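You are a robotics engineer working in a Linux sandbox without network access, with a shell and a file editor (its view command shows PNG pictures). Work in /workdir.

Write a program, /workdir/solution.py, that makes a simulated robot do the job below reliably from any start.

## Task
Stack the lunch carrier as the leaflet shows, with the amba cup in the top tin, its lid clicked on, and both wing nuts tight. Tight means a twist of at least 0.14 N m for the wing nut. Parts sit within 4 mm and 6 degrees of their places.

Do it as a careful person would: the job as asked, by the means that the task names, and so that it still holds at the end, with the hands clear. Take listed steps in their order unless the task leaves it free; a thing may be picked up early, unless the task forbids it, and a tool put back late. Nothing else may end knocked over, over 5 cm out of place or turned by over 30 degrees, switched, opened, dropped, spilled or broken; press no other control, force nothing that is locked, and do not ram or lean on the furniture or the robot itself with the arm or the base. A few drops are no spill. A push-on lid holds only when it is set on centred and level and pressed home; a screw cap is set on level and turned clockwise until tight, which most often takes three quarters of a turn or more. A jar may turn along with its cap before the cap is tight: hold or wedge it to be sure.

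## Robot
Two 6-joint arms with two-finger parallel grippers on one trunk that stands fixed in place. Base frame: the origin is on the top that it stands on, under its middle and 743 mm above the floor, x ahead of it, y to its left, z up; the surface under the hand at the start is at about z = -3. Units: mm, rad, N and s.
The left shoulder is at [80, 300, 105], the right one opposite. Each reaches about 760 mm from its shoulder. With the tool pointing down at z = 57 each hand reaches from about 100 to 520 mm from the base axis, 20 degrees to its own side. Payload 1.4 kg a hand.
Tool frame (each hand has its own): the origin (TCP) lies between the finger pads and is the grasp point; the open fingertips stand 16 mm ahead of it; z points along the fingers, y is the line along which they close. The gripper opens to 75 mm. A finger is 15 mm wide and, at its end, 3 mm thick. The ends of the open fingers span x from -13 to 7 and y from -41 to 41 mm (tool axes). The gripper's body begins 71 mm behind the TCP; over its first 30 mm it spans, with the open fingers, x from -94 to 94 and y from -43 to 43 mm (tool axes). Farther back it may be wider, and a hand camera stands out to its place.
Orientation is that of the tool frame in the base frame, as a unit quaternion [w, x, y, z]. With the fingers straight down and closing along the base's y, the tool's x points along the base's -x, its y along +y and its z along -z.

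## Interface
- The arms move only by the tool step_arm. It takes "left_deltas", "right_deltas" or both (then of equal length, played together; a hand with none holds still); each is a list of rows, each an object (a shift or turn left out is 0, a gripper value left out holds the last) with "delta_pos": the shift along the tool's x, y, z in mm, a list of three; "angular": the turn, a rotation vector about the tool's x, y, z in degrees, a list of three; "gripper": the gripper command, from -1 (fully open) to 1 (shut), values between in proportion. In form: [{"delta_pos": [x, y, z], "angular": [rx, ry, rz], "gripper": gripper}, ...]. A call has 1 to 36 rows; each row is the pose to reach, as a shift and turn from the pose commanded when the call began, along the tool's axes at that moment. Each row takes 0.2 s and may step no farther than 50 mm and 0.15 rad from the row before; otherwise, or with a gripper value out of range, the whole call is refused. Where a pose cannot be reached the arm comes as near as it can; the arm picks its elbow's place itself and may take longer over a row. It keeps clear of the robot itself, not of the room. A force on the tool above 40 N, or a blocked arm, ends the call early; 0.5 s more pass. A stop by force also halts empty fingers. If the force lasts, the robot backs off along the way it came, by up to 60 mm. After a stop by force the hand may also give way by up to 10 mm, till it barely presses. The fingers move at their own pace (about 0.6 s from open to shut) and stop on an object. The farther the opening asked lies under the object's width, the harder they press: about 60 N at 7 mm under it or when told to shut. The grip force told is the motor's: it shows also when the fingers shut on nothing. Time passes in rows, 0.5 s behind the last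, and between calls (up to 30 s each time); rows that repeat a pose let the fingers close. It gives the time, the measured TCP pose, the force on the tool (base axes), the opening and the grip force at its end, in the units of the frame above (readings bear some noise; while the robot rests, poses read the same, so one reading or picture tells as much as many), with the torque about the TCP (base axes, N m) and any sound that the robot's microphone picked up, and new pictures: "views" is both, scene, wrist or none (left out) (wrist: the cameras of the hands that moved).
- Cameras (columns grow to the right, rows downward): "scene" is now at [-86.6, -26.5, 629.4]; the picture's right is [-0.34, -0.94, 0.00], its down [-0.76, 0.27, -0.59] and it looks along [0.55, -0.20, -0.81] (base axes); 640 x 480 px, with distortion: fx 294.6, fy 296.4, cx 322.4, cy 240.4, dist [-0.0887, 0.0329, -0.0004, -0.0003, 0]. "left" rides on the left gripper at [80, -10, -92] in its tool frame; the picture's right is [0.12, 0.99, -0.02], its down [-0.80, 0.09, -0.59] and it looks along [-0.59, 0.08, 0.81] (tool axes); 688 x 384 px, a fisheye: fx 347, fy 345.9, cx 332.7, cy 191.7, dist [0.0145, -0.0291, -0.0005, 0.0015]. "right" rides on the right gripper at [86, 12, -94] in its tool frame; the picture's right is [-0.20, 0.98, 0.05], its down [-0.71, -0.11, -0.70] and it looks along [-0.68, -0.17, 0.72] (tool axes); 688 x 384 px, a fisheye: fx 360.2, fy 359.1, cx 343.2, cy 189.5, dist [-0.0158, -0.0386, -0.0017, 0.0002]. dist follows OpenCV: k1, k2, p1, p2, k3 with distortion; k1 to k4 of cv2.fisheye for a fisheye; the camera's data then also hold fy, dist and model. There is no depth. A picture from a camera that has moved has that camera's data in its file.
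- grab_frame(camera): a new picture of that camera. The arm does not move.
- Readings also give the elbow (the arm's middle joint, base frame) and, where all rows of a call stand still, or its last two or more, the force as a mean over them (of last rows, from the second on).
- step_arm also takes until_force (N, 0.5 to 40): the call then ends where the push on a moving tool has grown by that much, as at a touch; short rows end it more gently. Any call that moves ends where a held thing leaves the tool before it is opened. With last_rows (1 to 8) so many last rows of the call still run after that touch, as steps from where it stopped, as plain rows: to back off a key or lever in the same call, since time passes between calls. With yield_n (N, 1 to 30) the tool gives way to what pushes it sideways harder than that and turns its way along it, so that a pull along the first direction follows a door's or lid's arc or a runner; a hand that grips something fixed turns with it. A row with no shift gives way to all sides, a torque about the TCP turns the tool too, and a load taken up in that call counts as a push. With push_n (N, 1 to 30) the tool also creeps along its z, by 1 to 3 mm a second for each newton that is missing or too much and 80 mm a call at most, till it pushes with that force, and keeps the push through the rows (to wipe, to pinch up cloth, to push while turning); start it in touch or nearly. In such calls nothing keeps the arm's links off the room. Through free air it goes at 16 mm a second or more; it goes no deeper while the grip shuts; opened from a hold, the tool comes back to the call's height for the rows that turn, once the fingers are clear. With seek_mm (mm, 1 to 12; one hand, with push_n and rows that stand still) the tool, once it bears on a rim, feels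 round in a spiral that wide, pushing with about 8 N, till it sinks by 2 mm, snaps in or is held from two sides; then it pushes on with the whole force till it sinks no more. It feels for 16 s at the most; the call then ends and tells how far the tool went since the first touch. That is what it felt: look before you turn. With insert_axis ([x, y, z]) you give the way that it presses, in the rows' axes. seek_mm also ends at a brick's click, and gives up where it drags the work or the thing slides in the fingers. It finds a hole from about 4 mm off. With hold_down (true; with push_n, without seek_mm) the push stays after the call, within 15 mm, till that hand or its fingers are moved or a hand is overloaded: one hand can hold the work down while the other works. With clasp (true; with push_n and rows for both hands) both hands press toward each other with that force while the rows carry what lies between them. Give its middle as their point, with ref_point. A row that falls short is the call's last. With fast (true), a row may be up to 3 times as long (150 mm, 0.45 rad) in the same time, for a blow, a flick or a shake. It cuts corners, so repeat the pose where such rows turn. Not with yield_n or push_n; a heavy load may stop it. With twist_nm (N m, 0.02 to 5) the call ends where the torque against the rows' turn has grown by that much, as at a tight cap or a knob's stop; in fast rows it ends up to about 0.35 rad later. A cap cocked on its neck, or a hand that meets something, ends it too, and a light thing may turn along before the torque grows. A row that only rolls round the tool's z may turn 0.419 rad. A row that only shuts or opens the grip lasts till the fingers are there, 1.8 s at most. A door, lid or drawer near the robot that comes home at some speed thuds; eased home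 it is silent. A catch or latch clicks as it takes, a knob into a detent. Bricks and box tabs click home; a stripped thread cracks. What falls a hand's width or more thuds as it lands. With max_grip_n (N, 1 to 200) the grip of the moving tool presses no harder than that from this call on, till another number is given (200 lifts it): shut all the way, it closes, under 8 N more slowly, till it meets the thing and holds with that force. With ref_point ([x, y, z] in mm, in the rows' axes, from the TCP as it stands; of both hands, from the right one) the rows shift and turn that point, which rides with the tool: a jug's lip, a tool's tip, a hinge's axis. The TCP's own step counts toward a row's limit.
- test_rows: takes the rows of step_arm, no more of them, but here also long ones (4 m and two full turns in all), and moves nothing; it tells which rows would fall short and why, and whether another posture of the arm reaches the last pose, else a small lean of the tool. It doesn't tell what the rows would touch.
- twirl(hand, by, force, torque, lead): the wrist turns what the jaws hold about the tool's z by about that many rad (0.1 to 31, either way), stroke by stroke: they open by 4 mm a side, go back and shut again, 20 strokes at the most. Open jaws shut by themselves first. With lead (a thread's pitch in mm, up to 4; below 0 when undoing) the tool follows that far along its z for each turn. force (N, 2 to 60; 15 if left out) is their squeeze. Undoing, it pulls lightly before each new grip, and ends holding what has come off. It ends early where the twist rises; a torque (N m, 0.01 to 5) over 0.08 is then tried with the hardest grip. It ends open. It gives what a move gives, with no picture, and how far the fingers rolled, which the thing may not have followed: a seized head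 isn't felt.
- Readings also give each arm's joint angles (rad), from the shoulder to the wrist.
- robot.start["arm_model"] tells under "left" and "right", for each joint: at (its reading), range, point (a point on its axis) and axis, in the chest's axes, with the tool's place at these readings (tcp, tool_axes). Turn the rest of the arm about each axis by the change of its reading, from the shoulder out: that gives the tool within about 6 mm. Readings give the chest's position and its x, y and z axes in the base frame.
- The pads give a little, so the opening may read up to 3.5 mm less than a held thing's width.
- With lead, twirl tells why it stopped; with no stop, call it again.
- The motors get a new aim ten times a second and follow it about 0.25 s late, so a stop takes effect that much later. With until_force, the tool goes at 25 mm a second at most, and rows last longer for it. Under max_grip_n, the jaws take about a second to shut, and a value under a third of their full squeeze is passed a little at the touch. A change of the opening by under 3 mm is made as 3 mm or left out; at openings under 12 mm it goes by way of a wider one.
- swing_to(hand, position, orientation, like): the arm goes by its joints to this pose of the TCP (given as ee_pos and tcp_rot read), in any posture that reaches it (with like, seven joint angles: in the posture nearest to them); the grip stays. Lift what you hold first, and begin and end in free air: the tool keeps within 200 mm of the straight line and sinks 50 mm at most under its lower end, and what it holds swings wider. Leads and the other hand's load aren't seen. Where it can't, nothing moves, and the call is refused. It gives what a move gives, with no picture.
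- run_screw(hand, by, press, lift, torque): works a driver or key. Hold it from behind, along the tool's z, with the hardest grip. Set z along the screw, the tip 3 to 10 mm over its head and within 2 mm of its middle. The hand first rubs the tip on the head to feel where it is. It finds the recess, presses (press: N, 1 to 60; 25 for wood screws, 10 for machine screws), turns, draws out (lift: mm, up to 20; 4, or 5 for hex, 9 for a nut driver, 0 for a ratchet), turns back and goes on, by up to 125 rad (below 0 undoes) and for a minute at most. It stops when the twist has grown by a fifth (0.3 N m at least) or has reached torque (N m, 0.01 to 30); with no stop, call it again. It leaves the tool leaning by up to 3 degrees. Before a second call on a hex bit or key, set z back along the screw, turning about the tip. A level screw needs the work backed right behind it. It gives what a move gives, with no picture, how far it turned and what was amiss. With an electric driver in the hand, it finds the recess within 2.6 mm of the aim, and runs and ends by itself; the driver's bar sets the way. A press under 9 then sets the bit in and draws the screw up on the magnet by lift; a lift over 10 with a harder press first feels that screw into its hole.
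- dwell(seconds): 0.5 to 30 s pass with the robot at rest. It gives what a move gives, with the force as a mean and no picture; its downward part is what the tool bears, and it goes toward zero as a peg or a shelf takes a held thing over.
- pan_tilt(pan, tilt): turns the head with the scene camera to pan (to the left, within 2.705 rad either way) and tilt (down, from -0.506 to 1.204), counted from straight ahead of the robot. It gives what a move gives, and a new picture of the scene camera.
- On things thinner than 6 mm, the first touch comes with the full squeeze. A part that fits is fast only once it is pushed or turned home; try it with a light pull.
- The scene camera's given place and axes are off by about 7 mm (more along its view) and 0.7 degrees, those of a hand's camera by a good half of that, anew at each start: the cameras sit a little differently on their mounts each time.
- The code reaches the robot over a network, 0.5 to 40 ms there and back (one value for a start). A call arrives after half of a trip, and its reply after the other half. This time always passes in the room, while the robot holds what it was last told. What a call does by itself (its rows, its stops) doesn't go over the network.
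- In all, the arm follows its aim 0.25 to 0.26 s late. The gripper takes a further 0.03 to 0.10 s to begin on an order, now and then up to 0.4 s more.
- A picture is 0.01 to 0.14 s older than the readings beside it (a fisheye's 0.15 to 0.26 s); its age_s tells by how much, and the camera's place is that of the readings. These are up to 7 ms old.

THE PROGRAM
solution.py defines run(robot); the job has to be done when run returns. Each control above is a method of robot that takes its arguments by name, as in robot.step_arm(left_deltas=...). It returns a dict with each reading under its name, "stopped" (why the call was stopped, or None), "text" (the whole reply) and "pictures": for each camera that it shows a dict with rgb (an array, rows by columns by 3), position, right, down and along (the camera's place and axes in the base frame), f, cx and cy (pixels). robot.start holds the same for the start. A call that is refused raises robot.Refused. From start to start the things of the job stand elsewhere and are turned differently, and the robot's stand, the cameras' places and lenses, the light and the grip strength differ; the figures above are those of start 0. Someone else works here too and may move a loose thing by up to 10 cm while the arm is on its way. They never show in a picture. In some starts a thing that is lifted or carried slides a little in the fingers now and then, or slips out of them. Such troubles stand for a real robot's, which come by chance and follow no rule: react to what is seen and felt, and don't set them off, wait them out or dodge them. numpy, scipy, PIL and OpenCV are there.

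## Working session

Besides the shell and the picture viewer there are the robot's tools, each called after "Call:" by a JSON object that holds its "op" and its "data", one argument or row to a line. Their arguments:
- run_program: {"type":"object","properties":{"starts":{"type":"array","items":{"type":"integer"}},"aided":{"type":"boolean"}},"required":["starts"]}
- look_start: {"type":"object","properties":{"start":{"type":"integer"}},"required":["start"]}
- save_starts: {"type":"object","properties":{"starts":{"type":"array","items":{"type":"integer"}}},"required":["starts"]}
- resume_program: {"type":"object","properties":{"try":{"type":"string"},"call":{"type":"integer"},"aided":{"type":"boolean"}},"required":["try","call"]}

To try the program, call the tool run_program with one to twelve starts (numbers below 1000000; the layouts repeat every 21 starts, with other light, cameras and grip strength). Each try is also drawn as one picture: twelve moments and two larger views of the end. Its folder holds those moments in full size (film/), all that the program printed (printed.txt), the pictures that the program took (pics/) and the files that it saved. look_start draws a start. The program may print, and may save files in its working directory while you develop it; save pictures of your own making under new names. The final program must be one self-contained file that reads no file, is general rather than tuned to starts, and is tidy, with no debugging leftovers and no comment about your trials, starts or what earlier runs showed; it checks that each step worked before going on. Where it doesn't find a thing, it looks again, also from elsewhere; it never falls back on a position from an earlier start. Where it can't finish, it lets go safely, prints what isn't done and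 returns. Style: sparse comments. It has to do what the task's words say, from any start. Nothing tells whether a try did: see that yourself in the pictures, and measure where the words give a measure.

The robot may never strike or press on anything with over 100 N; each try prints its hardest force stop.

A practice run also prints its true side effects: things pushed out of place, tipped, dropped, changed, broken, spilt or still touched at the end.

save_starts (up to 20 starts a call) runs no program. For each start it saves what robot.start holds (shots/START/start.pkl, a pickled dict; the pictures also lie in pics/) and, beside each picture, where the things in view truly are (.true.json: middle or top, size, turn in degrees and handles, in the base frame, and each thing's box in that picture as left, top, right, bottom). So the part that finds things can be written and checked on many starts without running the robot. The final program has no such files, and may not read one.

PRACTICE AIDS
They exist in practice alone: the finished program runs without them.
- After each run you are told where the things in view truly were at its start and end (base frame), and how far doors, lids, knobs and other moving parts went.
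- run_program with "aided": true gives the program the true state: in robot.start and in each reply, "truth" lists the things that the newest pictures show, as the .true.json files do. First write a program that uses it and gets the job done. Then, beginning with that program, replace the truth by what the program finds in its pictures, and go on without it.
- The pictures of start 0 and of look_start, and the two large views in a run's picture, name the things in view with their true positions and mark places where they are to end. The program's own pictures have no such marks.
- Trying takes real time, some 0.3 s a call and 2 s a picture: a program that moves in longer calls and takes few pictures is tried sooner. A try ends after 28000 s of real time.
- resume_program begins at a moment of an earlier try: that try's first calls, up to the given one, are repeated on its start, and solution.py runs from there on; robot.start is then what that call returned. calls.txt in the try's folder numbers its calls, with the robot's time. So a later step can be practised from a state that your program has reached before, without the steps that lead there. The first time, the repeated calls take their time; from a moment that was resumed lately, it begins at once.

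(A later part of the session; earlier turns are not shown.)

```bash
cd /workdir/dev; cat h.py e8.py ed.py tr.sh use.sh; cat snap.py
```

```text
"""Dev harness: taps the robot, traces the job, compares with the truth."""
import os;os.environ['OPENBLAS_NUM_THREADS']='1'
import sys,pickle,time,functools,traceback,types
import sol
from sol import *
np.set_printoptions(precision=1,suppress=True,linewidth=190)
NAMES={'red stew tin':'red','green dolma tin':'green','blue rice tin':'blue','cream salad tin':'cream','carrier frame':'frame','steel carrier lid':'lid','carrier handle':'handle','amba cup':'cup','yellow cup lid':'cap','wing nut':'nut','peg block':'block','lunch carrier leaflet':'board'}
MID={'frame':110.35,'lid':15,'handle':25.5,'cup':13.5,'cap':4.7,'nut':9.2,'second nut':9.2,'block':16,**dict.fromkeys(TINS,23)}
class S: tap=None;job=None;depth=0;out=None;t0=time.time()
def log(*a):
    if S.out is None: S.out=open('trace.txt','w')
    print('%4d %6.1f'%(S.tap.n,S.tap.t),'.'*S.depth+' '.join(map(str,a)).replace('\n',''),file=S.out,flush=True)
class Tap:
    def __init__(s,robot):
        s.r=robot;s.start=robot.start;s.Refused=robot.Refused;s.n=0;s.t=0;s.truth=[];s.all={};S.tap=s;s.run=os.path.basename(os.getcwd())
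        os.makedirs('/tmp/data/logs',exist_ok=True);s.f=open('/tmp/data/logs/%s.pkl'%s.run,'wb');s.take('start',{},robot.start)
    def dump(s,*e): pickle.dump(e,s.f);s.f.flush()
    def take(s,name,kw,r):
        import cv2
        s.t=r.get('t',s.t)
        if r.get('pictures'):
            s.truth=r.get('truth') or [];s.all.update({NAMES[t['name']]:t for t in s.truth if t['name'] in NAMES})
        e=dict(r);e['pictures']={c:{**p,'rgb':cv2.imencode('.png',p['rgb'],[cv2.IMWRITE_PNG_COMPRESSION,1])[1]} for c,p in (r.get('pictures') or {}).items()}
        s.dump('call',name,kw,e);return r
    def __getattr__(s,name):
        def f(**kw):
            s.n+=1
            try: r=getattr(s.r,name)(**kw)
            except s.Refused as e: log('REFUSED',name,e);raise
            s.take(name,kw,r)
            extra=[l for l in r['text'].split('\n') if l and not l.startswith(('t:','left_','right_','chest','head','pics/','picture','left joints allow','right joints allow'))] if name!='grab_frame' else []
            if r.get('stopped') or extra: log('!',name,r.get('stopped') or '',' | '.join(extra)[:260])
            return r
        return f
def err(world,name):
    c=[t for t in S.tap.truth if NAMES.get(t['name'])==name.split()[-1]]
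    if not c or name not in world.parent: return None
    T=world.pose(name);p=apply(T,MID[name]*world.scale*UP);t=min(c,key=lambda t:norm(p-t['centre']))
    return np.r_[p-t['centre'],0 if name in('cup','cap','lid') else wrap(np.degrees(bearing(T[:3,0]))-t['yaw'],180)]
def errs(world,names=None): return ' '.join('%s%s'%(n,err(world,n)) for n in names or world.parent if err(world,n) is not None)
def true(name):
    return [(t['centre'],t['yaw'],t['tilt']) for t in S.tap.truth if NAMES.get(t['name'])==name.split()[-1]]
def short(a):
    if isinstance(a,np.ndarray):
        if a.shape==(4,4): return 'T%s/%d'%(a[:3,3].round(),np.degrees(bearing(a[:3,0])))
        return str(a) if a.size<=6 else 'A%s'%(a.shape,)
    if isinstance(a,dict): return '{}'
    if isinstance(a,(tuple,list)): return '('+','.join(map(short,a))+')'
    return '%.3g'%a if isinstance(a,float) else 'fn' if callable(a) else str(a)[:40]
def traced(cls,name):
    f=getattr(cls,name)
    @functools.wraps(f)
    def g(self,*a,**k):
        log(name,*map(short,a),*['%s=%s'%(x,short(v)) for x,v in k.items()]);S.depth+=1
        try: r=f(self,*a,**k)
        except Trouble as e:
            if not hasattr(e,'told'): e.told=1;log('TROUBLE',e)
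            raise
        finally: S.depth-=1
        if r is not None and not isinstance(r,dict): log(' ->',short(r))
        return r
    setattr(cls,name,g)
DESIGN={'frame':(156,120,220.7),'red':(157,112,46),'handle':(157,96,51),'lid':(112,112,30),'block':(110,44,22)}
def oracle(w,truth):
    rows=[];nuts=[t for t in truth if t['name']=='wing nut'];pairs=[(NAMES[t['name']],t) for t in truth if NAMES.get(t['name']) in PARTS and t['name']!='wing nut']
    d=lambda n,t:norm(apply(w.pose(n),9*UP)-t['centre']) if n in w.parent else 60
    if len(nuts)==2: pairs+=min([list(zip(NUTS,o)) for o in(nuts,nuts[::-1])],key=lambda z:sum(d(*a) for a in z))
    elif nuts: pairs+=[min([(n,nuts[0]) for n in NUTS],key=lambda a:d(*a))]
    for n,t in pairs:
        y=np.radians(t['yaw'])
        if n not in w.parent or w.parent[n]=='table' and(norm(apply(w.pose(n),MID[n]*w.scale*UP)-t['centre'])>20 or n not in('cup','cap','lid') and abs(wrap(bearing(w.pose(n)[:3,0])-y,2*np.pi if n in NUTS else np.pi))>.3):
            w.lay(n,t['centre'],y,5,.1)
            if t['foot_top_z'][0]>w.table+5 or n=='block': w.doubt(n,spread((0,0,10),0))
    def f(x):
        o=[]
        for n,t in pairs:
            T=w.pose(n,x);k=x[:,w.slot['scale']];o+=[T[:,:3,3]+T[:,:3,2]*MID[n]*k-t['centre']]
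            if n not in('cup','cap','lid'): o+=[wrap(np.degrees(bearing(T[:,:3,0]))-t['yaw'],180)[:,None]]
            if n in DESIGN: o+=[(k*DESIGN[n]-t['size']).mean(-1,keepdims=True)]
            if t['tilt']==0: o+=[np.degrees(T[:,:2,2])]
        return np.hstack(o)
    if not pairs: return
    for it in range(2):
        e=f(np.vstack([w.x,w.x+1e-5*np.eye(len(w.x))]));J=((e[1:]-e[0])/1e-5).T;x0=w.x.copy()
        for j,e0 in zip(J,e[0]):
            r=e0+j@(w.x-x0);Pj=w.cov@j;v=j@Pj
            if v>.12 or abs(r)>.65: w.x=w.x-Pj*r/(v+.1);w.cov=w.cov-np.outer(Pj,Pj)/(v+.1)
        bad=[n for n,t in pairs if np.abs(err(w,n)).max()>1.1]
        if not bad or it: break
        for n in bad: w.doubt(n,spread(1.5,.02))
_see=World.see
def see(self,camera,picture,*a,**k):
    if getattr(S,'oracle',0): oracle(self,S.tap.truth)
    r=_see(self,camera,picture,*a,**k)
    S.tap.dump('see',camera,dict(camera=self.camera(camera),poses={n:self.pose(n) for n in [*self.parent,*SIDE]},parent=dict(self.parent),scale=self.scale,table=self.table,seen=r))
    focus=[n for n in self.parent if n in getattr(S,'focus',()) or self.parent[n] in SIDE]
    log('see',camera,' '.join('%s:%.1f'%(n[:5],v) for n,v in r.items() if v>.2),'|',errs(self,focus) if focus else '')
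    return r
World.see=see
QUIET={'seat','holds','check_hold','lift_for','take_scores','strokes','heard','site_worth','park','park_both','upright','entry','seat_scores','opening','upright_frame','goal','guides','offsets','grip_scores','nearest_turn','note','sag','send','follow','past_slack','look','bring'}
for cls in (Job,Rig):
    for c in cls.__mro__[:-1]:
        for n,f in list(vars(c).items()):
            if isinstance(f,types.FunctionType) and n not in QUIET and not n.startswith('_'): traced(c,n)
def checkpoint(job):
    os.makedirs('/tmp/data/ckpt',exist_ok=True);r,d=job.rig.robot,job.world.detect;job.rig.robot=job.world.detect=None
    pickle.dump(job,open('/tmp/data/ckpt/%s_%d.pkl'%(S.tap.run.replace('_start','.'),S.tap.n),'wb'));job.rig.robot,job.world.detect=r,d;log('CHECKPOINT')
def fresh(job,tap):
    class R: start=pickle.load(open('/workdir/shots/0/start.pkl','rb'))
    new=Job(R)
    for a,b in((job,new),(job.rig,new.rig),(job.space,new.space),(job.world,new.world)):
        for k,v in vars(b).items(): vars(a).setdefault(k,v)
    job.space.widen()
def begin(robot,resume=None):
    tap=Tap(robot)
    if resume:
        job=pickle.load(open('/tmp/data/ckpt/%s.pkl'%resume,'rb'));job.rig.robot=tap;job.world.detect=Detector();fresh(job,tap);tap.n=int(resume.split('_')[1]);tap.dump('n',tap.n);tap.dump('cmd',job.rig.command)
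    else: job=Job(tap)
    S.job=job;return job
def guarded(f):
    def run(robot):
        try: f(robot)
        except Exception: print(*[l for l in traceback.format_exc().split("\n") if l and not l.startswith("    ")][-4:],sep="\n")
        print('calls',S.tap.n,'cpu %.0f real %.0f'%(time.process_time(),time.time()-S.t0))
    return run
from h import *
def wind(self,name,hand,axis,angle,pace):
    rig,w=self.rig,self.world;T0=w.pose(hand);done=0;slow=self.turned[name]>15
    for a in np.linspace(0,angle,int(angle/.06)+2 if slow else 3)[1:]:
        tools=axis@spun(-np.linspace(done,a,int((a-done)/pace)+2)[1:])@inv(axis)@T0;done=a
        r=rig.follow(hand,w.joints(hand,tools));q=w.q[hand]
        got=-step_between(T0,w.pose(hand))[5]
        log('TELL %.2f lag %.0f'%(self.turned[name]+a,(a-got)*1e3),np.array(r[hand+'_moment'])*100,r[hand+'_contact_force'],(q-ik(hand,rig.command[hand]))*1e3,'gap',w.gap[hand])
        if r[hand+'_moment'][2]>.3 or a-got>.03:
            rig.look(OTHER[hand]);log('TRUE',true(name),true('frame'));S.hi=getattr(S,'hi',0)+1
            if S.hi>9: S.hi=0;return 1
        else: S.hi=0
    self.turned[name]+=angle
    return 0
Job.wind=wind
@guarded
def run(robot):
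    S.oracle=1;job=begin(robot);w=job.world;start=int(S.tap.run.split('start')[1])
    job.survey()
    for text,name,action in job.steps():
        if start in(11,2) and name not in('frame','nut'): continue
        S.focus=(name,'frame');job.persist(name,action);checkpoint(job);log('DONE',text,true(name),true('frame'));print(S.tap.n,text,job.setbacks)
    job.recover()
import glob
def F(k): return glob.glob('/workdir/src/%s_*.py'%k)[0] if isinstance(k,int) else '/workdir/dev/'+k
def sub(k,a,b,n=1):
    s=open(F(k)).read();assert a in s,(k,a);assert n!=1 or s.count(a)==1,('many',a);open(F(k),'w').write(s.replace(a,b))
def between(k,a,b,new):
    s=open(F(k)).read();i=s.index(a);j=s.index(b,i+1) if b else len(s);open(F(k),'w').write(s[:i]+new+s[j:])
#!/bin/bash
# tr.sh run[.start] [from call] [to call]
d=$(ls -d /workdir/runs/* | tail -1); r=${1%%.*}; s=${1#*.}; [ "$s" = "$1" ] && s='*'; [ -n "$1" ] && [ "$1" != - ] && d=$(ls -d /workdir/runs/$(printf %03d $r)_start$s | head -1)
awk -v a=${2:-0} -v b=${3:-99999} '$1>=a && $1<=b' $d/trace.txt | sed -E 's/^ *([0-9]+) +[0-9.]+ /\1/; s/\[ +/[/g; s/([0-9]\.?) +/\1 /g; s/([0-9])\. /\1 /g; s/\.\]/]/g' | cut -c1-${W:-170}
#!/bin/bash
printf "import sys\nsys.path.insert(0,'/workdir/dev')\nfrom $1 import run\n" > /workdir/solution.py
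"""Free fit of one logged picture against the truth."""
from logs import *
from h import NAMES,MID
import sol
RAW_SEE=sys.modules['h']._see
class Snap(World):
    def __init__(s,shot,found,cam_sigma):
        s.cam=shot['cam'];s.lens={s.cam:Lens({**shot['pic'],'rgb':np.zeros((480,640,0) if s.cam=='scene' else (384,688,0))})};s.detect=lambda *a:found
        s.gap={h:shot['reply'][h+'_finger_gap'] for h in SIDE};s.parent=dict(shot['parent']);s.local=dict(shot['poses']);s.C=shot['camera'];s.board_points=np.zeros((0,3))
        b={'scale':[.002],'table':[.1],'cam':cam_sigma,'shake':np.ones(6)};s.listed=set()
        for n,T in s.local.items():
            if n in SIDE: b[n]=spread(1.5,.01) if n==s.cam else spread(5,.03);continue
            c=apply(T,MID[n]*shot['scale']*UP);t=[t for t in shot['truth'] if NAMES.get(t['name'])==n.split()[-1] and norm(c-t['centre'])<(12 if n=='block' else 2.5)]
            if t: s.listed.add(n);k=.003 if t[0]['tilt']==0 else .03;b[n]=spread(.35,(k,k,.006))
            else: b[n]=spread(3,.03)
            if n=='block': b[n]=spread(6,.1)
        ends=np.cumsum([len(v) for v in b.values()]);s.slot={k:slice(e-len(v),e) for (k,v),e in zip(b.items(),ends)}
        s.x=np.zeros(ends[-1]);s.x[:2]=shot['scale'],shot['table'];s.cov=np.diag(np.concatenate(list(b.values()))**2)
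    def camera(s,name,x=None):
        x=s.x if x is None else x
        return s.C@shifted(pose(),x[...,s.slot['cam']])
    def pose(s,name,x=None):
        x=s.x if x is None else x
        if name==s.cam: return s.camera(name,x)@inv(s.C)@shifted(s.local[name],x[...,s.slot[name]])
        M=raised(MID.get(name,0)*s.scale);return shifted(s.local[name]@M,x[...,s.slot[name]])@inv(M)
    def discover(s,*a): pass
    def reconsider(s,*a): pass
    def fit(s): s.seen=RAW_SEE(s,s.cam,s.pic);return s
def refit(shot,found):
    best=None
    for k in (1,3,8):
        sh=shot
        for it in range(2):
            s=Snap(sh,found,spread(3,.015)*(k if it==0 else 1));s.pic={**shot['pic'],'rgb':None};s.fit();sh={**sh,'camera':s.camera(s.cam),'poses':{**sh['poses'],**({s.cam:s.pose(s.cam)} if s.cam in SIDE else {})}}
        s.score=sum(s.seen.values());s.shot=sh
        if best is None or s.score>best.score+.5: best=s
        if k==1 and s.score>7: break
    return best
def detections(run,Z,tag='a'):
    f='/tmp/data/det/%s_%s.pkl'%(run,tag);os.makedirs('/tmp/data/det',exist_ok=True)
    if os.path.exists(f): return pickle.load(open(f,'rb'))
    D=Detector();o={s['n']:D(dec(s['pic'])['rgb'],s['cam']!='scene') for s in Z};pickle.dump(o,open(f,'wb'));return o
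if __name__=='__main__':
  import time
  for run in sys.argv[1:]:
    t=time.time();Z=shots(run);F=detections(run,Z);print(len(Z),time.time()-t);out=[]
    for sh in Z:
        if sh['cam']=='scene': continue
        s=refit(sh,F[sh['n']]);c=s.slot['cam'];prior=np.diag(1/spread(3,.015)**2);info=np.linalg.inv(s.cov[c,c])-prior
        out.append(dict(n=sh['n'],cam=sh['cam'],C0=s.C,x=s.x[c],info=info,grad=(info+prior)@s.x[c],score=s.score,parts=sum(v>1 for v in s.seen.values()),told=camera_pose(sh['pic']),reply={k:v for k,v in sh['reply'].items() if k not in('pictures','truth')},held=[n for n,p in sh['parent'].items() if p==sh['cam']],poses=sh['poses'],old=sh['camera']))
    pickle.dump(out,open('/tmp/data/det/%s_cams.pkl'%run,'wb'));print(time.time()-t)
```

```bash
cd /workdir/dev; cat logs.py geo.py; echo -------; cat train.py; echo ------; cat build.py
```

```text
import os;os.environ['OPENBLAS_NUM_THREADS']='1'
import pickle,glob,cv2,sys
from sol import *
np.set_printoptions(precision=2,suppress=True,linewidth=190)
def path(run):
    a=str(run).split('.');return sorted(glob.glob('/tmp/data/logs/%03d_start%s.pkl'%(int(a[0]),a[1] if len(a)>1 else '*')))[0]
def events(run):
    f=open(path(run),'rb')
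    while True:
        try: yield pickle.load(f)
        except Exception: return
def dec(p): return {**p,'rgb':cv2.imdecode(p['rgb'],1)}
def shots(run):
    n=-1;out=[];last=None
    for e in events(run):
        if e[0]=='n': n=e[1]
        if e[0]=='call':
            n+=1;r=e[3]
            if 'left_ee_pos' in r: last=r
        if e[0]=='see': out.append(dict(n=n,cam=e[1],pic=r['pictures'][e[1]],truth=r.get('truth'),reply=last,**e[2]))
    return out
def load(name):
    return pickle.load(open('/tmp/data/ckpt/%s.pkl'%name,'rb'))
def moves(run):
    cmd={};out=[]
    for e in events(run):
        if e[0]=='cmd': cmd=dict(e[1])
        if e[0]!='call' or 'left_ee_pos' not in e[3]: continue
        _,name,kw,r=e
        if name=='swing_to': cmd[kw['hand']]=pose(kw['position'],Rotation.from_quat(np.roll(kw['orientation'],-1)).as_matrix())
        for h in SIDE:
            if kw.get(h+'_deltas') and h in cmd:
                row=kw[h+'_deltas'][-1];q=read_joints(h,r);cmd[h]=cmd[h]@pose(row['delta_pos'],turn(np.radians(row['angular'])))
                if r['stopped']: cmd[h]=fk(h,q);continue
                tau=jacobian(h,q,fk(h,q)[:3,3]).T@np.r_[np.multiply(r[h+'_contact_force'],1e-3),r[h+'_moment']]
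                out.append(dict(hand=h,q=q,qc=ik(h,cmd[h]),tau=tau,r=r))
    return out
"""Part models in design mm (origin: bottom centre) and a ray caster."""
import numpy as np,cv2
from kin import *
from scipy.spatial import ConvexHull
F4=np.float32
class Rev:
    def __init__(s,prof,mats,T=np.eye(4),smooth=False):
        s.p=np.array(prof,float);s.m=[mats]*(len(prof)-1) if isinstance(mats,str) else mats;s.T=T;s.Ti=inv(T)
        z=(s.p[:,1].min()+s.p[:,1].max())/2;s.c=apply(T,[0,0,z]);s.r=np.hypot(s.p[:,0],s.p[:,1]-z).max()+.01
    def hit(s,o,d):
        o=apply(s.Ti,o);d=d@s.T[:3,:3].astype(F4)
        t0=(-(d@o.astype(F4)));O=o.astype(F4)+t0[:,None]*d
        ox,oy,oz=O.T.copy();dx,dy,dz=d.T.copy();A=dx*dx+dy*dy;B=ox*dx+oy*dy;C=ox*ox+oy*oy
        best=np.full(len(d),np.inf,F4);seg=np.zeros(len(d),np.int16)
        with np.errstate(all='ignore'):
            for i,((r0,z0),(r1,z1)) in enumerate(zip(s.p.tolist(),s.p[1:].tolist())):
                if abs(z1-z0)<1e-6:
                    t=(z0-oz)/dz;rr=(ox+t*dx)**2+(oy+t*dy)**2;ok=(rr>=min(r0,r1)**2)&(rr<=max(r0,r1)**2)&(dz*(r1-r0)>0)
                else:
                    k=(r1-r0)/(z1-z0);e=r0+k*(oz-z0);a=A-k*k*dz*dz;b=B-k*dz*e;c=C-e*e
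                    t=(-b-(1 if z1>z0 else -1)*np.sqrt(b*b-a*c))/a;z=oz+t*dz;ok=(z>=min(z0,z1))&(z<=max(z0,z1))
                ok&=(t<best)&(t>-t0);best=np.where(ok,t,best);seg[ok]=i
        j=np.nonzero(best<1e9)[0];P=O[j]+best[j,None]*d[j];sg=seg[j];e=np.diff(s.p,axis=0);e/=np.linalg.norm(e,axis=1,keepdims=True)
        n=np.c_[P[:,:2]/(np.hypot(P[:,0],P[:,1])[:,None]+1e-6)*e[sg,1:],-e[sg,0]]
        return j,best[j]+t0[j],n@s.T[:3,:3].T,sg
class Hull:
    def __init__(s,pts,mat):
        s.pts=pts=np.array(pts,float);e=ConvexHull(pts).equations;s.e=e[np.unique(e.round(4),axis=0,return_index=True)[1]].astype(F4);s.m=[mat]*len(s.e)
        s.c=(pts.min(0)+pts.max(0))/2;s.r=np.linalg.norm(pts-s.c,axis=1).max()+.01
    def hit(s,o,d):
        tin=np.full(len(d),1e-3,F4);tout=np.full(len(d),np.inf,F4);f=np.full(len(d),-1,np.int16);den=s.e[:,:3]@d.T;num=-(s.e[:,:3]@o+s.e[:,3]).astype(F4)
        with np.errstate(all='ignore'):
            for i in range(len(s.e)):
                t=num[i]/den[i];ent=den[i]<0;m=ent&(t>tin);tin=np.where(m,t,tin);f[m]=i;tout=np.where(ent,tout,np.minimum(tout,t))
        j=np.nonzero((tin<tout)&(f>=0))[0];return j,tin[j],s.e[f[j],:3],f[j]
class Ell:
    def __init__(s,c,rad,yaw,mat): s.c=np.array(c,float);s.r=max(rad);s.M=(rot(2,yaw)/np.array(rad));s.m=[mat]
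    def hit(s,o,d):
        o=(o-s.c)@s.M;d=d@s.M;a=(d*d).sum(1);b=d@o;q=b*b-a*(o@o-1);j=np.nonzero(q>0)[0];t=(-b[j]-np.sqrt(q[j]))/a[j];n=(o+t[:,None]*d[j])@s.M.T
        return j,t,n/np.linalg.norm(n,axis=1,keepdims=True),np.zeros(len(j),int)
def box(lo,hi,mat,T=np.eye(4)): return Hull(apply(T,[[x,y,z] for x in(lo[0],hi[0]) for y in(lo[1],hi[1]) for z in(lo[2],hi[2])]),mat)
def along(a,b):
    a,b=np.array(a,float),np.array(b,float);z=(b-a)/np.linalg.norm(b-a);x=np.cross(z,[.13,.7,.21]);x/=np.linalg.norm(x);return pose(a,np.stack([x,np.cross(z,x),z],1)),np.linalg.norm(b-a)
def cyl(a,b,r,mat):
    T,L=along(a,b);return Rev([(0,0),(r,0),(r,L),(0,L)],mat,T)
def ring(ri,ro,z0,z1,mat,x,ch=.01): return Rev([(ri+ch,z0),(ro,z0),(ro,z1),(ri,z1),(ri,z0+ch),(ri+ch,z0)],mat,pose([x,0,0]))
def circle(r,z,n=96,x=0):
    a=np.arange(n+1)*2*np.pi/n;return np.c_[x+r*np.cos(a),r*np.sin(a),np.full(n+1,z)]
TINS=['red','green','blue','cream']
POINTS=TINS+['ear','tip','foot','frame','knob','eye','gripend','grip','cup','cap','well','nut','wing','hub','finger','block','corner']
CURVES=['rim','rod','plate','cuprim','capedge','board']
G=dict(ear_x=67,ear_z=31.5,rim_r=54.7,rim_z=45.6,rod_h=220.7,base_h=6,well_z=14,lid_z=4.6,eye_z=2,grip_z=43,grip_y=32,cup_r=20.2,cap_h=9.4,wing_x=12,wing_z=15)
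def build(kind,rng=None,g=G):
    """-> primitives, points [(class, position, probe points, size)], curves [(class, polyline, tolerance)]"""
    J=(lambda a:rng.uniform(-a,a)) if rng is not None else (lambda a:0.);P=[];K=[];C=[];ex=g['ear_x']
    if kind in TINS:
        fz=dict(red=28,green=24,blue=27,cream=11)[kind]+J(3);ri=53+J(.3);b=43.6+J(.5);ro=56.3+J(.2);fh=3+J(.7)
        P.append(Rev([(0,0),(50.5,0),(52,fh),(55,fh),(56,fh+1),(56,b),(ro,b+.01),(ro,45.3),(55.5,46),(ri+.7,46),(ri,45.3),(ri,b+.6),(ri,fz),(0,fz)],[kind]*5+['rim']*6+['inner','food_'+kind]))
        ez=g['ear_z']+J(1.5);eh=3.5+J(.5);hr=4.5+J(.4);er=11.5+J(.3)
        for s in(1,-1):
            P+=[ring(hr,er,ez-eh,ez+eh,'steel',s*ex,abs(J(1.2))+.01),box((min(s*55,s*60),-6.5,ez-eh+.1),(max(s*55,s*60),6.5,ez+eh-.05),'steel')]
            K.append(('ear',[s*ex,0,ez],np.r_[circle(9,ez+eh,8,s*ex)[1:]],12))
        K.append((kind,[0,0,g['rim_z']],np.r_[circle(54.7,46,10)[1:],circle(48,fz+.1,8)[1:]],56));C.append(('rim',circle(g['rim_r'],g['rim_z']),2.2))
        if kind=='cream':
            wz=g['well_z']+J(1.5);P[0]=Rev(P[0].p.tolist()[:-1]+[(25.5,fz),(25.5,wz-.7),(24.8,wz),(23.3,wz),(22,wz-3),(22,6),(0,6)],P[0].m+['steel']*5+['inner'])
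            K.append(('well',[0,0,wz],circle(24.2,wz,10)[1:],25))
        if rng is not None:
            if kind=='green':
                a=rng.uniform(0,6.3)
                for i in range(8): P.append(Ell(rot(2,a)@[(i%4-1.5)*17+J(2),(i//4-.5)*36+J(4),fz+2],(7,15,7),a+J(.4),rng.choice(['dolma','dolma','carrot'])))
            for i in range(dict(red=11,cream=22,blue=9,green=0)[kind]):
                a=rng.uniform(0,6.3);r=rng.uniform(31,47) if kind=='cream' else 40*rng.random()**.5
                P.append(Ell([r*np.cos(a),r*np.sin(a),fz+1],dict(red=(4,12,4),cream=(4.2,4.2,3.5),blue=(2,3.5,2))[kind],rng.uniform(0,3),dict(red='okra',blue='raisin',cream=rng.choice(['tomato','cuke','cuke']))[kind]))
    elif kind=='frame':
        h=g['base_h'];H=g['rod_h'];r=2.8+J(.25);th=H-17.5+J(2);w=11+J(1)
        P+=[Rev([(0,0),(60,0),(60,h-.6),(59.4,h),(0,h)],'steel'),box((-78,-w,0),(78,w,h-.1),'steel')]
        for s in(1,-1):
            zs=np.linspace(h,th,6);x=pose([s*ex,0,0])
            P+=[Rev([(r,a),(r,b)],'rod',x) for a,b in zip(zs,zs[1:])]+[Rev([(r,th),(r+J(.1),H-.9),(r-.8,H),(0,H)],['thread','thread','steel'],x)]
            K+=[('tip',[s*ex,0,H],[[s*ex,0,H-z] for z in(0,1,2.5)],4),('foot',[s*ex,0,h],[[s*ex,0,h+1],[s*ex+5,6,h],[s*ex-5,-6,h],[s*ex+5,-6,h],[s*ex-5,6,h]],8)]
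            C.append(('rod',np.linspace([s*ex,0,h+3],[s*ex,0,H-2],110),4.5))
        K.append(('frame',[0,0,h],np.r_[circle(50,h,8)[1:],circle(25,h,6)[1:]],60));C.append(('plate',circle(59.7,h-.3),1.2))
    elif kind=='lid':
        z=g['lid_z'];kz=14+J(1);k0=12+J(.6);k1=13.2+J(.4)
        P+=[Rev([(0,2),(49,2),(49,0),(51,0),(52,3),(56,3),(56,z),(45,z+3),(32,z+6.2),(20,kz-1),(k0,kz),(k1,29.2),(k1-.8,30),(0,30)],['steel']*6+['dome']*4+['knob']*3)]
        K.append(('knob',[0,0,30],np.r_[circle(9,30,6)[1:],circle(44,z+3.3,8)[1:]],30));C.append(('plate',circle(56,z),1.8))
    elif kind=='handle':
        t=2*g['eye_z'];gz=g['grip_z'];gy=g['grip_y'];w=8.5+J(.6);r=2.8+J(.2);hr=4.4+J(.3);py=42+J(.7)
        P+=[box((-59,-w,0),(59,w,t),'steel'),box((-7+J(.6),-48,0),(7,48,t-.3),'steel')]
        gr=8+J(.3);P.append(Rev([(0,-gy),(gr-1.6,-gy),(gr-.4,-gy/2),(gr,0),(gr-.4,gy/2),(gr-1.6,gy),(0,gy)],'wood',pose([0,0,gz],rot(0,np.pi/2))))
        for s in(1,-1):
            P+=[ring(hr,11.5,0,t+.05,'steel',s*ex),cyl((0,s*py,t-1),(0,s*py,gz-5),r,'rod'),cyl((0,s*(py+.2),gz-6),(0,s*(py-4.5),gz-.3),r,'rod'),cyl((0,s*(py-3.5),gz-.5),(0,s*gy,gz),r,'rod')]
            K+=[('eye',[s*ex,0,t/2],circle(9,t,8,s*ex)[1:],12),('gripend',[0,s*gy,gz],[[0,s*(gy-d),gz] for d in(0,4,8)],9)]
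        K.append(('grip',[0,0,gz],[[0,y,gz] for y in np.linspace(-28,28,7)]+[[x,0,t] for x in(-50,-30,30,50)],40))
    elif kind=='cup':
        fz=21+J(1.5);P.append(Rev([(0,0),(20,0),(21,1),(21,26.6),(20.6,27),(19.3,27),(19.2,fz),(0,fz)],['cupwall']*3+['steel']*2+['cupwall','amba']))
        K.append(('cup',[0,0,27],circle(20.2,27,12)[1:],21));C.append(('cuprim',circle(g['cup_r'],27,64),1.5))
    elif kind=='cap':
        h=g['cap_h'];P.append(Rev([(0,h-2),(21.3,h-2),(22,0),(24.5,0),(24.5,h-.6),(23.9,h),(0,h)],'yellow'))
        K.append(('cap',[0,0,h],np.r_[circle(20,h,10)[1:],circle(24.5,3,6)[1:]],24));C.append(('capedge',circle(24.3,h-.2,64),1.2))
    elif kind=='nut':
        r=6.6+J(.2);h=10+J(.4);P.append(Rev([(4.2,0),(r,0),(r,h),(3,h),(3,1.3),(4.2,0)],'brass'));t=1.7+J(.2)
        o=np.array([(5.5,2.5),(11.8,4.4),(16,15.5),(15.4,17.4),(11.5,18.4),(9.2,18),(5.5,11)])+[[J(.3),J(.3)] for _ in range(7)]
        for s in(1,-1):
            P.append(Hull([[s*x,y,z] for x,z in o for y in(-t,t)],'brass'));K.append(('wing',[s*g['wing_x'],0,g['wing_z']],[[s*x,0,z] for x,z in((12,15),(9,13),(11,17),(12,9),(14.5,15))],6))
        K+=[('nut',[0,0,8],[[0,0,5],[0,0,9],[10,0,12],[-10,0,12],[12,0,16],[-12,0,16]],16),('hub',[0,0,0],[[0,0,3],[4,0,1],[-4,0,1],[0,4,1],[0,-4,1]],7)]
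    elif kind=='block':
        P.append(box((-55,-22,-11),(55,22,11),'blockwood'))
        for s in(1,-1): K.append(('block',[s*44,0,0],[[s*x,0,0] for x in(52,42,32)],24))
    return P,K,C
def finger(s,gap,rng=None):
    J=(lambda a:rng.uniform(-a,a)) if rng is not None else (lambda a:0.)
    f=lambda pts:Hull([[x,s*(y+gap/2),z] for x,y,z in pts],'dark')
    return [f([(6.7,0,15),(5.7,0,16),(-3.7,0,16),(-5,0,15),(6,2.6,15.5),(-4,2.6,15.5),(7,0,-22),(-43,0,-22),(7,8.5,-22),(-10,10,-22),(-42,6,-22)]),
            f([(7,0,-22),(-43,0,-22),(7,8.5,-22),(-10,10,-22),(-42,6,-22),(7,2,-58),(-82,2,-58),(7,23,-58),(-20,24,-58),(-82,24,-58)]),box((-84,min(s*(2+gap/2),s*(24+gap/2)),-67),(7,max(s*(2+gap/2),s*(24+gap/2)),-58),'dark')]
def hand_model(gap,M,own):
    P=finger(1,gap)+finger(-1,gap)+[box((-90,-42,-90),(-4,42,-72),'dark'),box((-4,-22+gap*0,-82),(7,42,-68),'dark'),box((-94,-14,-112),(-74,16,-90),'dark'),cyl((-44,0,-90),(-44,0,-200),29,'dark')]
    if not own: P+=[box((-13,-13,-25),(13,13,0),'dark',M),cyl((-20,0,-122),apply(M,[0,0,-16]),5.5,'dark')]
    K=[('finger',[1,s*(gap/2+1.3),15.5],[[1,s*(gap/2+1.3),z] for z in(15,12,8)],4) for s in(1,-1)]
    return P,K,[]
def arm_model(h,q):
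    L=links(h,q);b=arm_base(h);A=lambda i,p:apply(L[i],p)
    return [box(b+[-40,-100,-112],b+[40,100,-92],'dark'),cyl(b-[0,0,95],b-[0,0,45],38,'dark'),box((-35,-38,-45),(35,38,40),'dark',pose(L[0][:3,3],rot(2,q[0]))),
      box((-24,-28,35),(24,28,225),'white',L[0]),cyl(A(0,(0,-42,264)),A(0,(0,42,264)),34,'dark'),box((-30,-36,-10),(60,36,85),'dark',L[1]),box((55,-24,38),(215,24,84),'white',L[1]),
      cyl(A(1,(245,-36,60)),A(1,(245,36,60)),31,'dark'),box((15,-30,-60),(42,30,10),'dark',L[2]),cyl(A(2,(36,0,-74)),A(2,(90,0,-74)),30,'dark')],[],[]
class Thing:
    def __init__(s,name,model,T,k=1.):
        s.name=name;s.P,s.K,s.C=model;s.T=T;s.k=k;s.Ti=inv(T)
        c=np.array([p.c for p in s.P]);r=np.array([p.r for p in s.P]);s.c=((c-r[:,None]).min(0)+(c+r[:,None]).max(0))/2;s.r=(np.linalg.norm(c-s.c,axis=1)+r).max()
    def world(s,p): return apply(s.T,np.asarray(p,float)*s.k)
def cull(o,d,c,r):
    v=c-o;n=np.linalg.norm(v)
    return np.arange(len(d)) if n<=r else np.nonzero(d@(v/n).astype(F4)>np.sqrt(1-(r/n)**2))[0]
def cast(things,o,D,mats=None):
    """-> depth, normal, thing index, material index, surface id"""
    N=len(D);Z=np.full(N,np.inf,F4);Nn=np.zeros((N,3),F4);TI=np.full(N,-1,np.int16);MI=np.zeros(N,np.int16);SI=np.zeros(N,np.int32);sid=0
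    for ti,t in enumerate(things):
        a=cull(o,D,t.world(t.c),t.r*t.k)
        if not len(a): sid+=64*len(t.P);continue
        oo=apply(t.Ti,o)/t.k;R=t.T[:3,:3].astype(F4);d=D[a]@R
        for p in t.P:
            sid+=64;b=cull(oo,d,p.c,p.r)
            if not len(b): continue
            j,z,n,sg=p.hit(oo,d[b]);j=a[b[j]];z=z*t.k;m=(z<Z[j])&(z>1);j=j[m];Z[j]=z[m];TI[j]=ti
            if mats is not None:
                Nn[j]=n[m]@R.T;MI[j]=np.array([mats.setdefault(x,len(mats)) for x in p.m])[sg[m]];SI[j]=sid+sg[m]
    return Z,Nn,TI,MI,SI
def labels(things,lens,T,shape):
    """Keypoints [class, u, v, seen share, size px] and curve samples [class, u, v, seen, next-is-joined, size px]."""
    o=T[:3,3];Q=[];own=[];tol=[]
    for ti,t in enumerate(things):
        for c,p,probe,size in t.K: Q.append(t.world(probe));own+=[ti]*len(probe);tol+=[dict(gripend=12,grip=12,block=45,nut=12,hub=12,tip=4.5,finger=8,foot=5,wing=7,ear=14,eye=12,cap=30).get(c,2.5)]*len(probe)
        for c,p,tl in t.C: Q.append(t.world(p));own+=[ti]*len(p);tol+=[tl]*len(p)
    Q=np.concatenate(Q);v=Q-o;dist=np.linalg.norm(v,axis=1);D=(v/dist[:,None]).astype(F4);Z,_,TI,_,_=cast(things,o,D)
    slant=np.clip(1/np.sqrt(np.maximum(1-D[:,2]**2,1e-3)),1,3);Ti=inv(T);pc=apply(Ti,Q);uv=lens.pixel(pc)
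    front=pc[:,2]/dist>(.45 if lens.fish else .5);ins=front&(uv>-1).all(1)&(uv<shape[::-1]).all(1)
    if lens.fish: ins&=pc[:,2]/dist>np.cos(1.03)
    seen=(Z>dist-np.where(TI==own,np.array(tol)*slant,1.))&ins;K=[];C=[];i=0
    for t in things:
        for c,p,probe,size in t.K:
            n=len(probe);pp=apply(Ti,t.world(p));u=lens.pixel(pp)
            if front[i:i+n].any() and pp[2]>.4*np.linalg.norm(pp): K.append([POINTS.index(c),*u,seen[i:i+n].mean(),size*t.k*lens.f[0]/np.linalg.norm(pp)])
            i+=n
        for c,p,tl in t.C:
            n=len(p);j=np.ones(n);j[-1]=0;j[:-1]*=front[i+1:i+n];C.append(np.c_[np.full(n,CURVES.index(c)),uv[i:i+n],seen[i:i+n],j,lens.f[0]/dist[i:i+n]][front[i:i+n]]);i+=n
    return np.array(K,F4).reshape(-1,5),np.concatenate(C+[np.zeros((0,6))]).astype(F4)
-------
import os;os.environ['OPENBLAS_NUM_THREADS']='1'
import sys,glob,pickle,time,cv2,multiprocessing as mp
from net import *
from scipy.spatial import cKDTree
cv2.setNumThreads(1)
WD=float(os.environ.get("WD",.2));EVERY=float(os.environ.get("EVERY",240))
MH=int(os.environ.get('MH',1));OW=float(os.environ.get('OW',1))
BN=int(os.environ.get('BN',0));HL=float(os.environ.get('HL',1));MB=8 if BN else 4
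N=192;n=N//4;CELL=np.stack(np.meshgrid(np.arange(n),np.arange(n)),-1).reshape(-1,2)*4+1.5
PW=np.array([1.5,1.5,1.5,1.5,1.5,2,1,1.5,2,2,1,1,2,2,2,2.5,1.5,2.5,.25,.5,.3])
def targets(K,C):
    t=np.zeros((n*n,NO),F4);w=np.ones((n*n,NO),F4);w[:,NP:]=.3;O=[np.zeros((0,5))]
    K=K[(K[:,3]>.1)&(K[:,1:3]>-25).all(1)&(K[:,1:3]<N+25).all(1)]
    for c in np.unique(K[:,0]).astype(int):
        k=K[K[:,0]==c];sg=np.clip(.12*k[:,4],2.2,7);v=k[:,None,1:3]-CELL;d=np.sqrt((v*v).sum(-1));pos=(k[:,3]>.35)&(k[:,1:3]>-1).all(1)&(k[:,1:3]<N).all(1)
        if (~pos).any(): w[(d[~pos]<np.where(k[:,3]==.25,np.maximum(k[:,4],8),2.6*sg)[~pos,None]).any(0),c]=0
        if pos.any():
            v,d,sg=v[pos],d[pos],sg[pos];i=d.argmin(0);a=np.arange(n*n);dd=d[i,a];s=sg[i];t[:,c]=np.exp(-np.maximum(dd-1.2,0)**2/2/s**2);m=dd<2.5*s;w[m,c]=(2.2/s[m])**1.3
            j=np.nonzero(dd<np.maximum(4.2,1.2*s))[0];O.append(np.c_[j,np.full(len(j),c),v[i[j],j],1.6/np.maximum(np.bincount(i[j])[i[j]],3)])
    if len(C)>1:
        ins=((C[:,1:3]>-40)&(C[:,1:3]<N+40)).all(1);j=np.nonzero((C[:-1,4]>0)&(C[:-1,0]==C[1:,0])&(ins[:-1]|ins[1:])&(C[:-1,3]+C[1:,3]>0))[0]
        for c in np.unique(C[j,0]).astype(int):
            i=j[C[j,0]==c];a=C[i,1:3];e=C[i+1,1:3]-a;L=np.linalg.norm(e,axis=1)+1e-6;m=np.minimum(L//2+1,40).astype(int);r=np.repeat(np.arange(len(i)),m)
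            P=a[r]+e[r]*((np.arange(len(r))-np.repeat(np.cumsum(m)-m,m)+.5)/m[r])[:,None];d,q=cKDTree(P).query(CELL,distance_upper_bound=7);x=np.nonzero(d<7)[0];q=q[x];u=(e/L[:,None])[r[q]]
            v=P[q]-CELL[x];al=(v*u).sum(1);v-=u*np.clip(al,-1.2,1.2)[:,None];d=np.linalg.norm(v,axis=1);good=(C[i,3]+C[i+1,3]==2)[r[q]]
            t[x,NP+c]=np.exp(-np.maximum(d-1,0)**2/2/1.9**2);w[x[~good],NP+c]=0;g=good&(d<3.3);O.append(np.c_[x[g],np.full(g.sum(),NP+c),v[g],np.full(g.sum(),.05)])
    return t,w,np.concatenate(O)
class Feed:
    def __init__(s,seed,real):
        s.rng=np.random.default_rng(seed);s.real=real;s.buf=[];s.t=0;z=s.rng.normal(size=(600,600,3)).astype(F4);s.noise=[]
        for b in(.01,.5,.8,1.2):
            for mono in(0,.6,1.5):
                x=cv2.GaussianBlur(z+mono*z[::-1,::-1,:1],(0,0),b);s.noise.append(x/x.std())
    def fill(s):
        rng=s.rng;U=rng.uniform
        if time.time()>s.t: s.files=[glob.glob('/tmp/data/%s/*.lab'%d) for d in('syn','real')];s.t=time.time()+120
        real=len(s.files[1])>0 and rng.random()<s.real;f=s.files[int(real)];f=f[rng.integers(len(f))]
        try: K,C=pickle.load(open(f,'rb'));im=np.load(f[:-3]+'npy')
        except Exception: return
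        H,W=im.shape[:2];mean=im[::4,::4].mean();vis=K[(K[:,3]>.35)&(K[:,1:3]>0).all(1)&(K[:,1:3]<[W,H]).all(1)]
        for _ in range(3):
            if len(vis) and rng.random()<.85: p=PW[vis[:,0].astype(int)]*np.clip(vis[:,4]/8,.6,2);c=vis[rng.choice(len(vis),p=p/p.sum()),1:3]+U(-75,75,2)
            else: c=U(0,1,2)*[W,H]
            c=np.clip(c,70,[W-70,H-70]);z=np.exp(U(-.25,.25));a=(np.pi if W==688 else 0)+(rng.normal()*.2 if rng.random()<.75 or W==640 else U(0,6.3))
            A=z*np.array([[np.cos(a),-np.sin(a)],[np.sin(a),np.cos(a)]])*[rng.choice([-1,1]),1]
            if rng.random()<.3: A=np.diag([rng.choice([-1.,1]),-1 if W==688 else 1]);z=1
            b=(N-1)/2-A@c
            if z==1: b=b.round()
            x=cv2.warpAffine(im,np.c_[A,b],(N,N),flags=cv2.INTER_CUBIC).astype(F4);q=.5 if real else 1
            sat=U(1-.4*q,1.2);x=cv2.transform(x/F4(mean),((sat*np.eye(3)+(1-sat)/3+rng.normal(size=(3,3))*.015)*np.exp(rng.normal(size=(3,1))*.045)).astype(F4))
            x=cv2.pow(np.maximum(x,0),float(np.exp(rng.normal()*.16*q)));x*=cv2.resize(np.exp(rng.normal(size=(5,5))*U(0,.14*q)).astype(F4),(N,N),interpolation=cv2.INTER_CUBIC)[...,None]
            m=mean*np.exp(rng.normal()*.2*q);hz=U(0,.12*q);x=(x*F4(1-hz)+F4(hz))*F4(m)
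            if not real or rng.random()<.4: x=cv2.GaussianBlur(x,(0,0),U(.25,1.2*q+.1))
            if not real or rng.random()<.5: i,j=rng.integers(400,size=2);x+=s.noise[rng.integers(12)][i:i+N,j:j+N]*F4(U(.6,2.3)**2*q)
            if rng.random()<.5*q: x+=(x-cv2.GaussianBlur(x,(0,0),U(.8,1.8)))*F4(U(0,1))
            x=np.clip(x,0,255).astype(np.uint8);k=K.copy();k[:,1:3]=K[:,1:3]@A.T+b;k[:,4]*=z;cc=C.copy();cc[:,1:3]=C[:,1:3]@A.T+b
            s.buf.append((x,m*np.exp(rng.normal()*.08),k,cc))
    def get(s):
        while len(s.buf)<200: s.fill()
        x,m,k,c=s.buf.pop(s.rng.integers(len(s.buf)));return (2*np.sqrt(x.astype(F4)/F4(m+5))-2,*targets(k,c))
def ns(g):
    x=g/(np.linalg.norm(g)+1e-9);tr=x.shape[0]>x.shape[1]
    if tr: x=x.T
    for _ in range(5): a=x@x.T;x=3.4445*x+(-4.775*a+2.0315*a@a)@x
    return x.T if tr else x
def quantise(flat,levels):
    """-> integer codes and one step per column"""
    out={}
    for nm,w in views(flat).items():
        st=(np.sqrt((w[:-1]**2).mean(0))/(levels*(1 if w.size>9000 else 4))+1e-5).astype(np.float16);out[nm]=(np.clip(np.round(w[:-1]/st),-127,127),st)
    return out
def work(i,arrs,name,secs,lr0,real,t0,levels):
    flat,mom,var=[np.frombuffer(a,F4) for a in arrs];loc=flat.copy();net=Net(loc,BN);feed=Feed([i,int(t0)],real);g=np.zeros(SIZE,F4);D=views(g);W=views(flat);M=views(mom);V=views(var);acc=np.zeros(8);step=0;last=time.time();gn=None
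    while (x:=(time.time()-t0)/secs)<1:
        loc[:]=flat;g[:]=0;B=2 if x<.15 else 4 if x<.75 else 6
        if levels:
            for nm,(q,st) in quantise(loc,levels).items(): net.W[nm][:-1]=q*st
        for _ in range(B*4//MB):
            im,t,w,O=zip(*[feed.get() for _ in range(MB)]);o=net.forward(np.stack(im));t=np.concatenate(t);w=np.concatenate(w);O=np.concatenate([a+[k*n*n,0,0,0,0] for k,a in enumerate(O)])
            p=1/(1+np.exp(-np.clip(o,-20,20)));e=p-t;dh=w*e*(np.abs(e)+.08)*F4(2.5);cell,cls=O[:,0].astype(int),O[:,1].astype(int);y=net.offsets(cell,cls)
            er=y[:,:2]*3-O[:,2:4];r=np.sqrt((er*er).sum(1)+.02);b=np.exp(np.clip(y[:,2],-3,3));ww=O[:,4]/np.clip(b,.35,3)**.5
            do=np.c_[ww[:,None]*er/r[:,None]*1.5,O[:,4]*np.clip(1-r/b,-4,1)*.4];net.backward(dh,cell,cls,(OW*do).astype(F4),D);pt=cls<NP;l=w*e*e
            acc+=[l[:,:NP].sum(),(w*t*t)[:,:NP].sum(),l[:,NP:].sum(),(w*t*t)[:,NP:].sum(),(r*O[:,4])[pt].sum(),O[pt,4].sum(),r[~pt].sum(),(~pt).sum()]
        step+=1;g/=B;nr=np.linalg.norm(g);gn=nr if gn is None else .97*gn+.03*min(nr,3*gn);g*=min(1,1.5*gn/nr)/gn;lr=lr0*min(1,step/100,(1-x)/.7+.01);mom*=.93;mom+=.07*g;var*=.99;var+=.01*g*g
        for nm,w in W.items():
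            ad=M[nm]/(np.sqrt(V[nm]/(1-.99**(2*step)))+1e-8)
            if MH or nm not in('heat','off'): ad[:-1]=ns(.93*M[nm][:-1]+.07*D[nm][:-1])*(.2*max(w.shape)**.5)
            w[:-1]*=1-lr*(WD if nm not in("heat","off","h") else WD/5);ad[-1]*=2 if BN else .5;ad*=HL if nm in('heat','off','h') else 1;w-=F4(lr)*ad
        if i==0 and time.time()>last+EVERY: last=time.time();print('%.2f step %d heat %.3f curve %.3f pt %.2f cv %.2f'%(x,step,*(acc[::2]/acc[1::2])),flush=True);acc[:]=0;np.save('/workdir/nets/'+name+'_raw',flat);np.save('/workdir/nets/'+name,net.folded() if BN else flat)
    if i==0: np.save('/workdir/nets/'+name+'_raw',flat);np.save('/workdir/nets/'+name,net.folded() if BN else flat)
if __name__=='__main__':
    name,start,secs,lr,real,procs=sys.argv[1:7];levels=float(sys.argv[7]) if len(sys.argv)>7 else 0
    arrs=[mp.RawArray('f',SIZE) for _ in range(3)];flat=np.frombuffer(arrs[0],F4)
    if start=='-': init(flat)
    else: flat[:]=np.load('/workdir/nets/%s.npy'%start)
    P=[mp.Process(target=work,args=(i,arrs,name,float(secs),float(lr),float(real),time.time(),levels)) for i in range(int(procs))]
    [p.start() for p in P];[p.join() for p in P]
------
"""build.py NET LEVELS -> dev/sol.py (all modules + weights)"""
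import sys,glob,lzma,base64,os,numpy as np
sys.path.insert(0,'/workdir/dev')
def blob(name,levels):
    from train import quantise,views
    flat=np.load('/workdir/nets/%s.npy'%name);W=views(flat);b=b''
    for nm,(q,st) in quantise(flat,levels).items(): b+=np.array(q.shape,'<u2').tobytes()+st.astype('<f2').tobytes()+W[nm][-1].astype('<f2').tobytes()+q.astype(np.int8).tobytes()
    t=base64.b85encode(lzma.compress(b,filters=[dict(id=lzma.FILTER_LZMA2,preset=9,lc=0,lp=0,pb=0)])).decode()
    open('/workdir/dev/weights.txt','w').write('\n'.join(t[i:i+120] for i in range(0,len(t),120)))
if len(sys.argv)>2: blob(sys.argv[1],float(sys.argv[2]))
s='\n'.join(open(f).read() for f in sorted(glob.glob('/workdir/src/*.py')))+'\n# The detector\'s layers: rounded weights, packed with lzma and written in base 85\nWEIGHTS = """\n'+open('/workdir/dev/weights.txt').read()+'\n"""\n'
open('/workdir/dev/sol.py','w').write(s);print(len(s))
```

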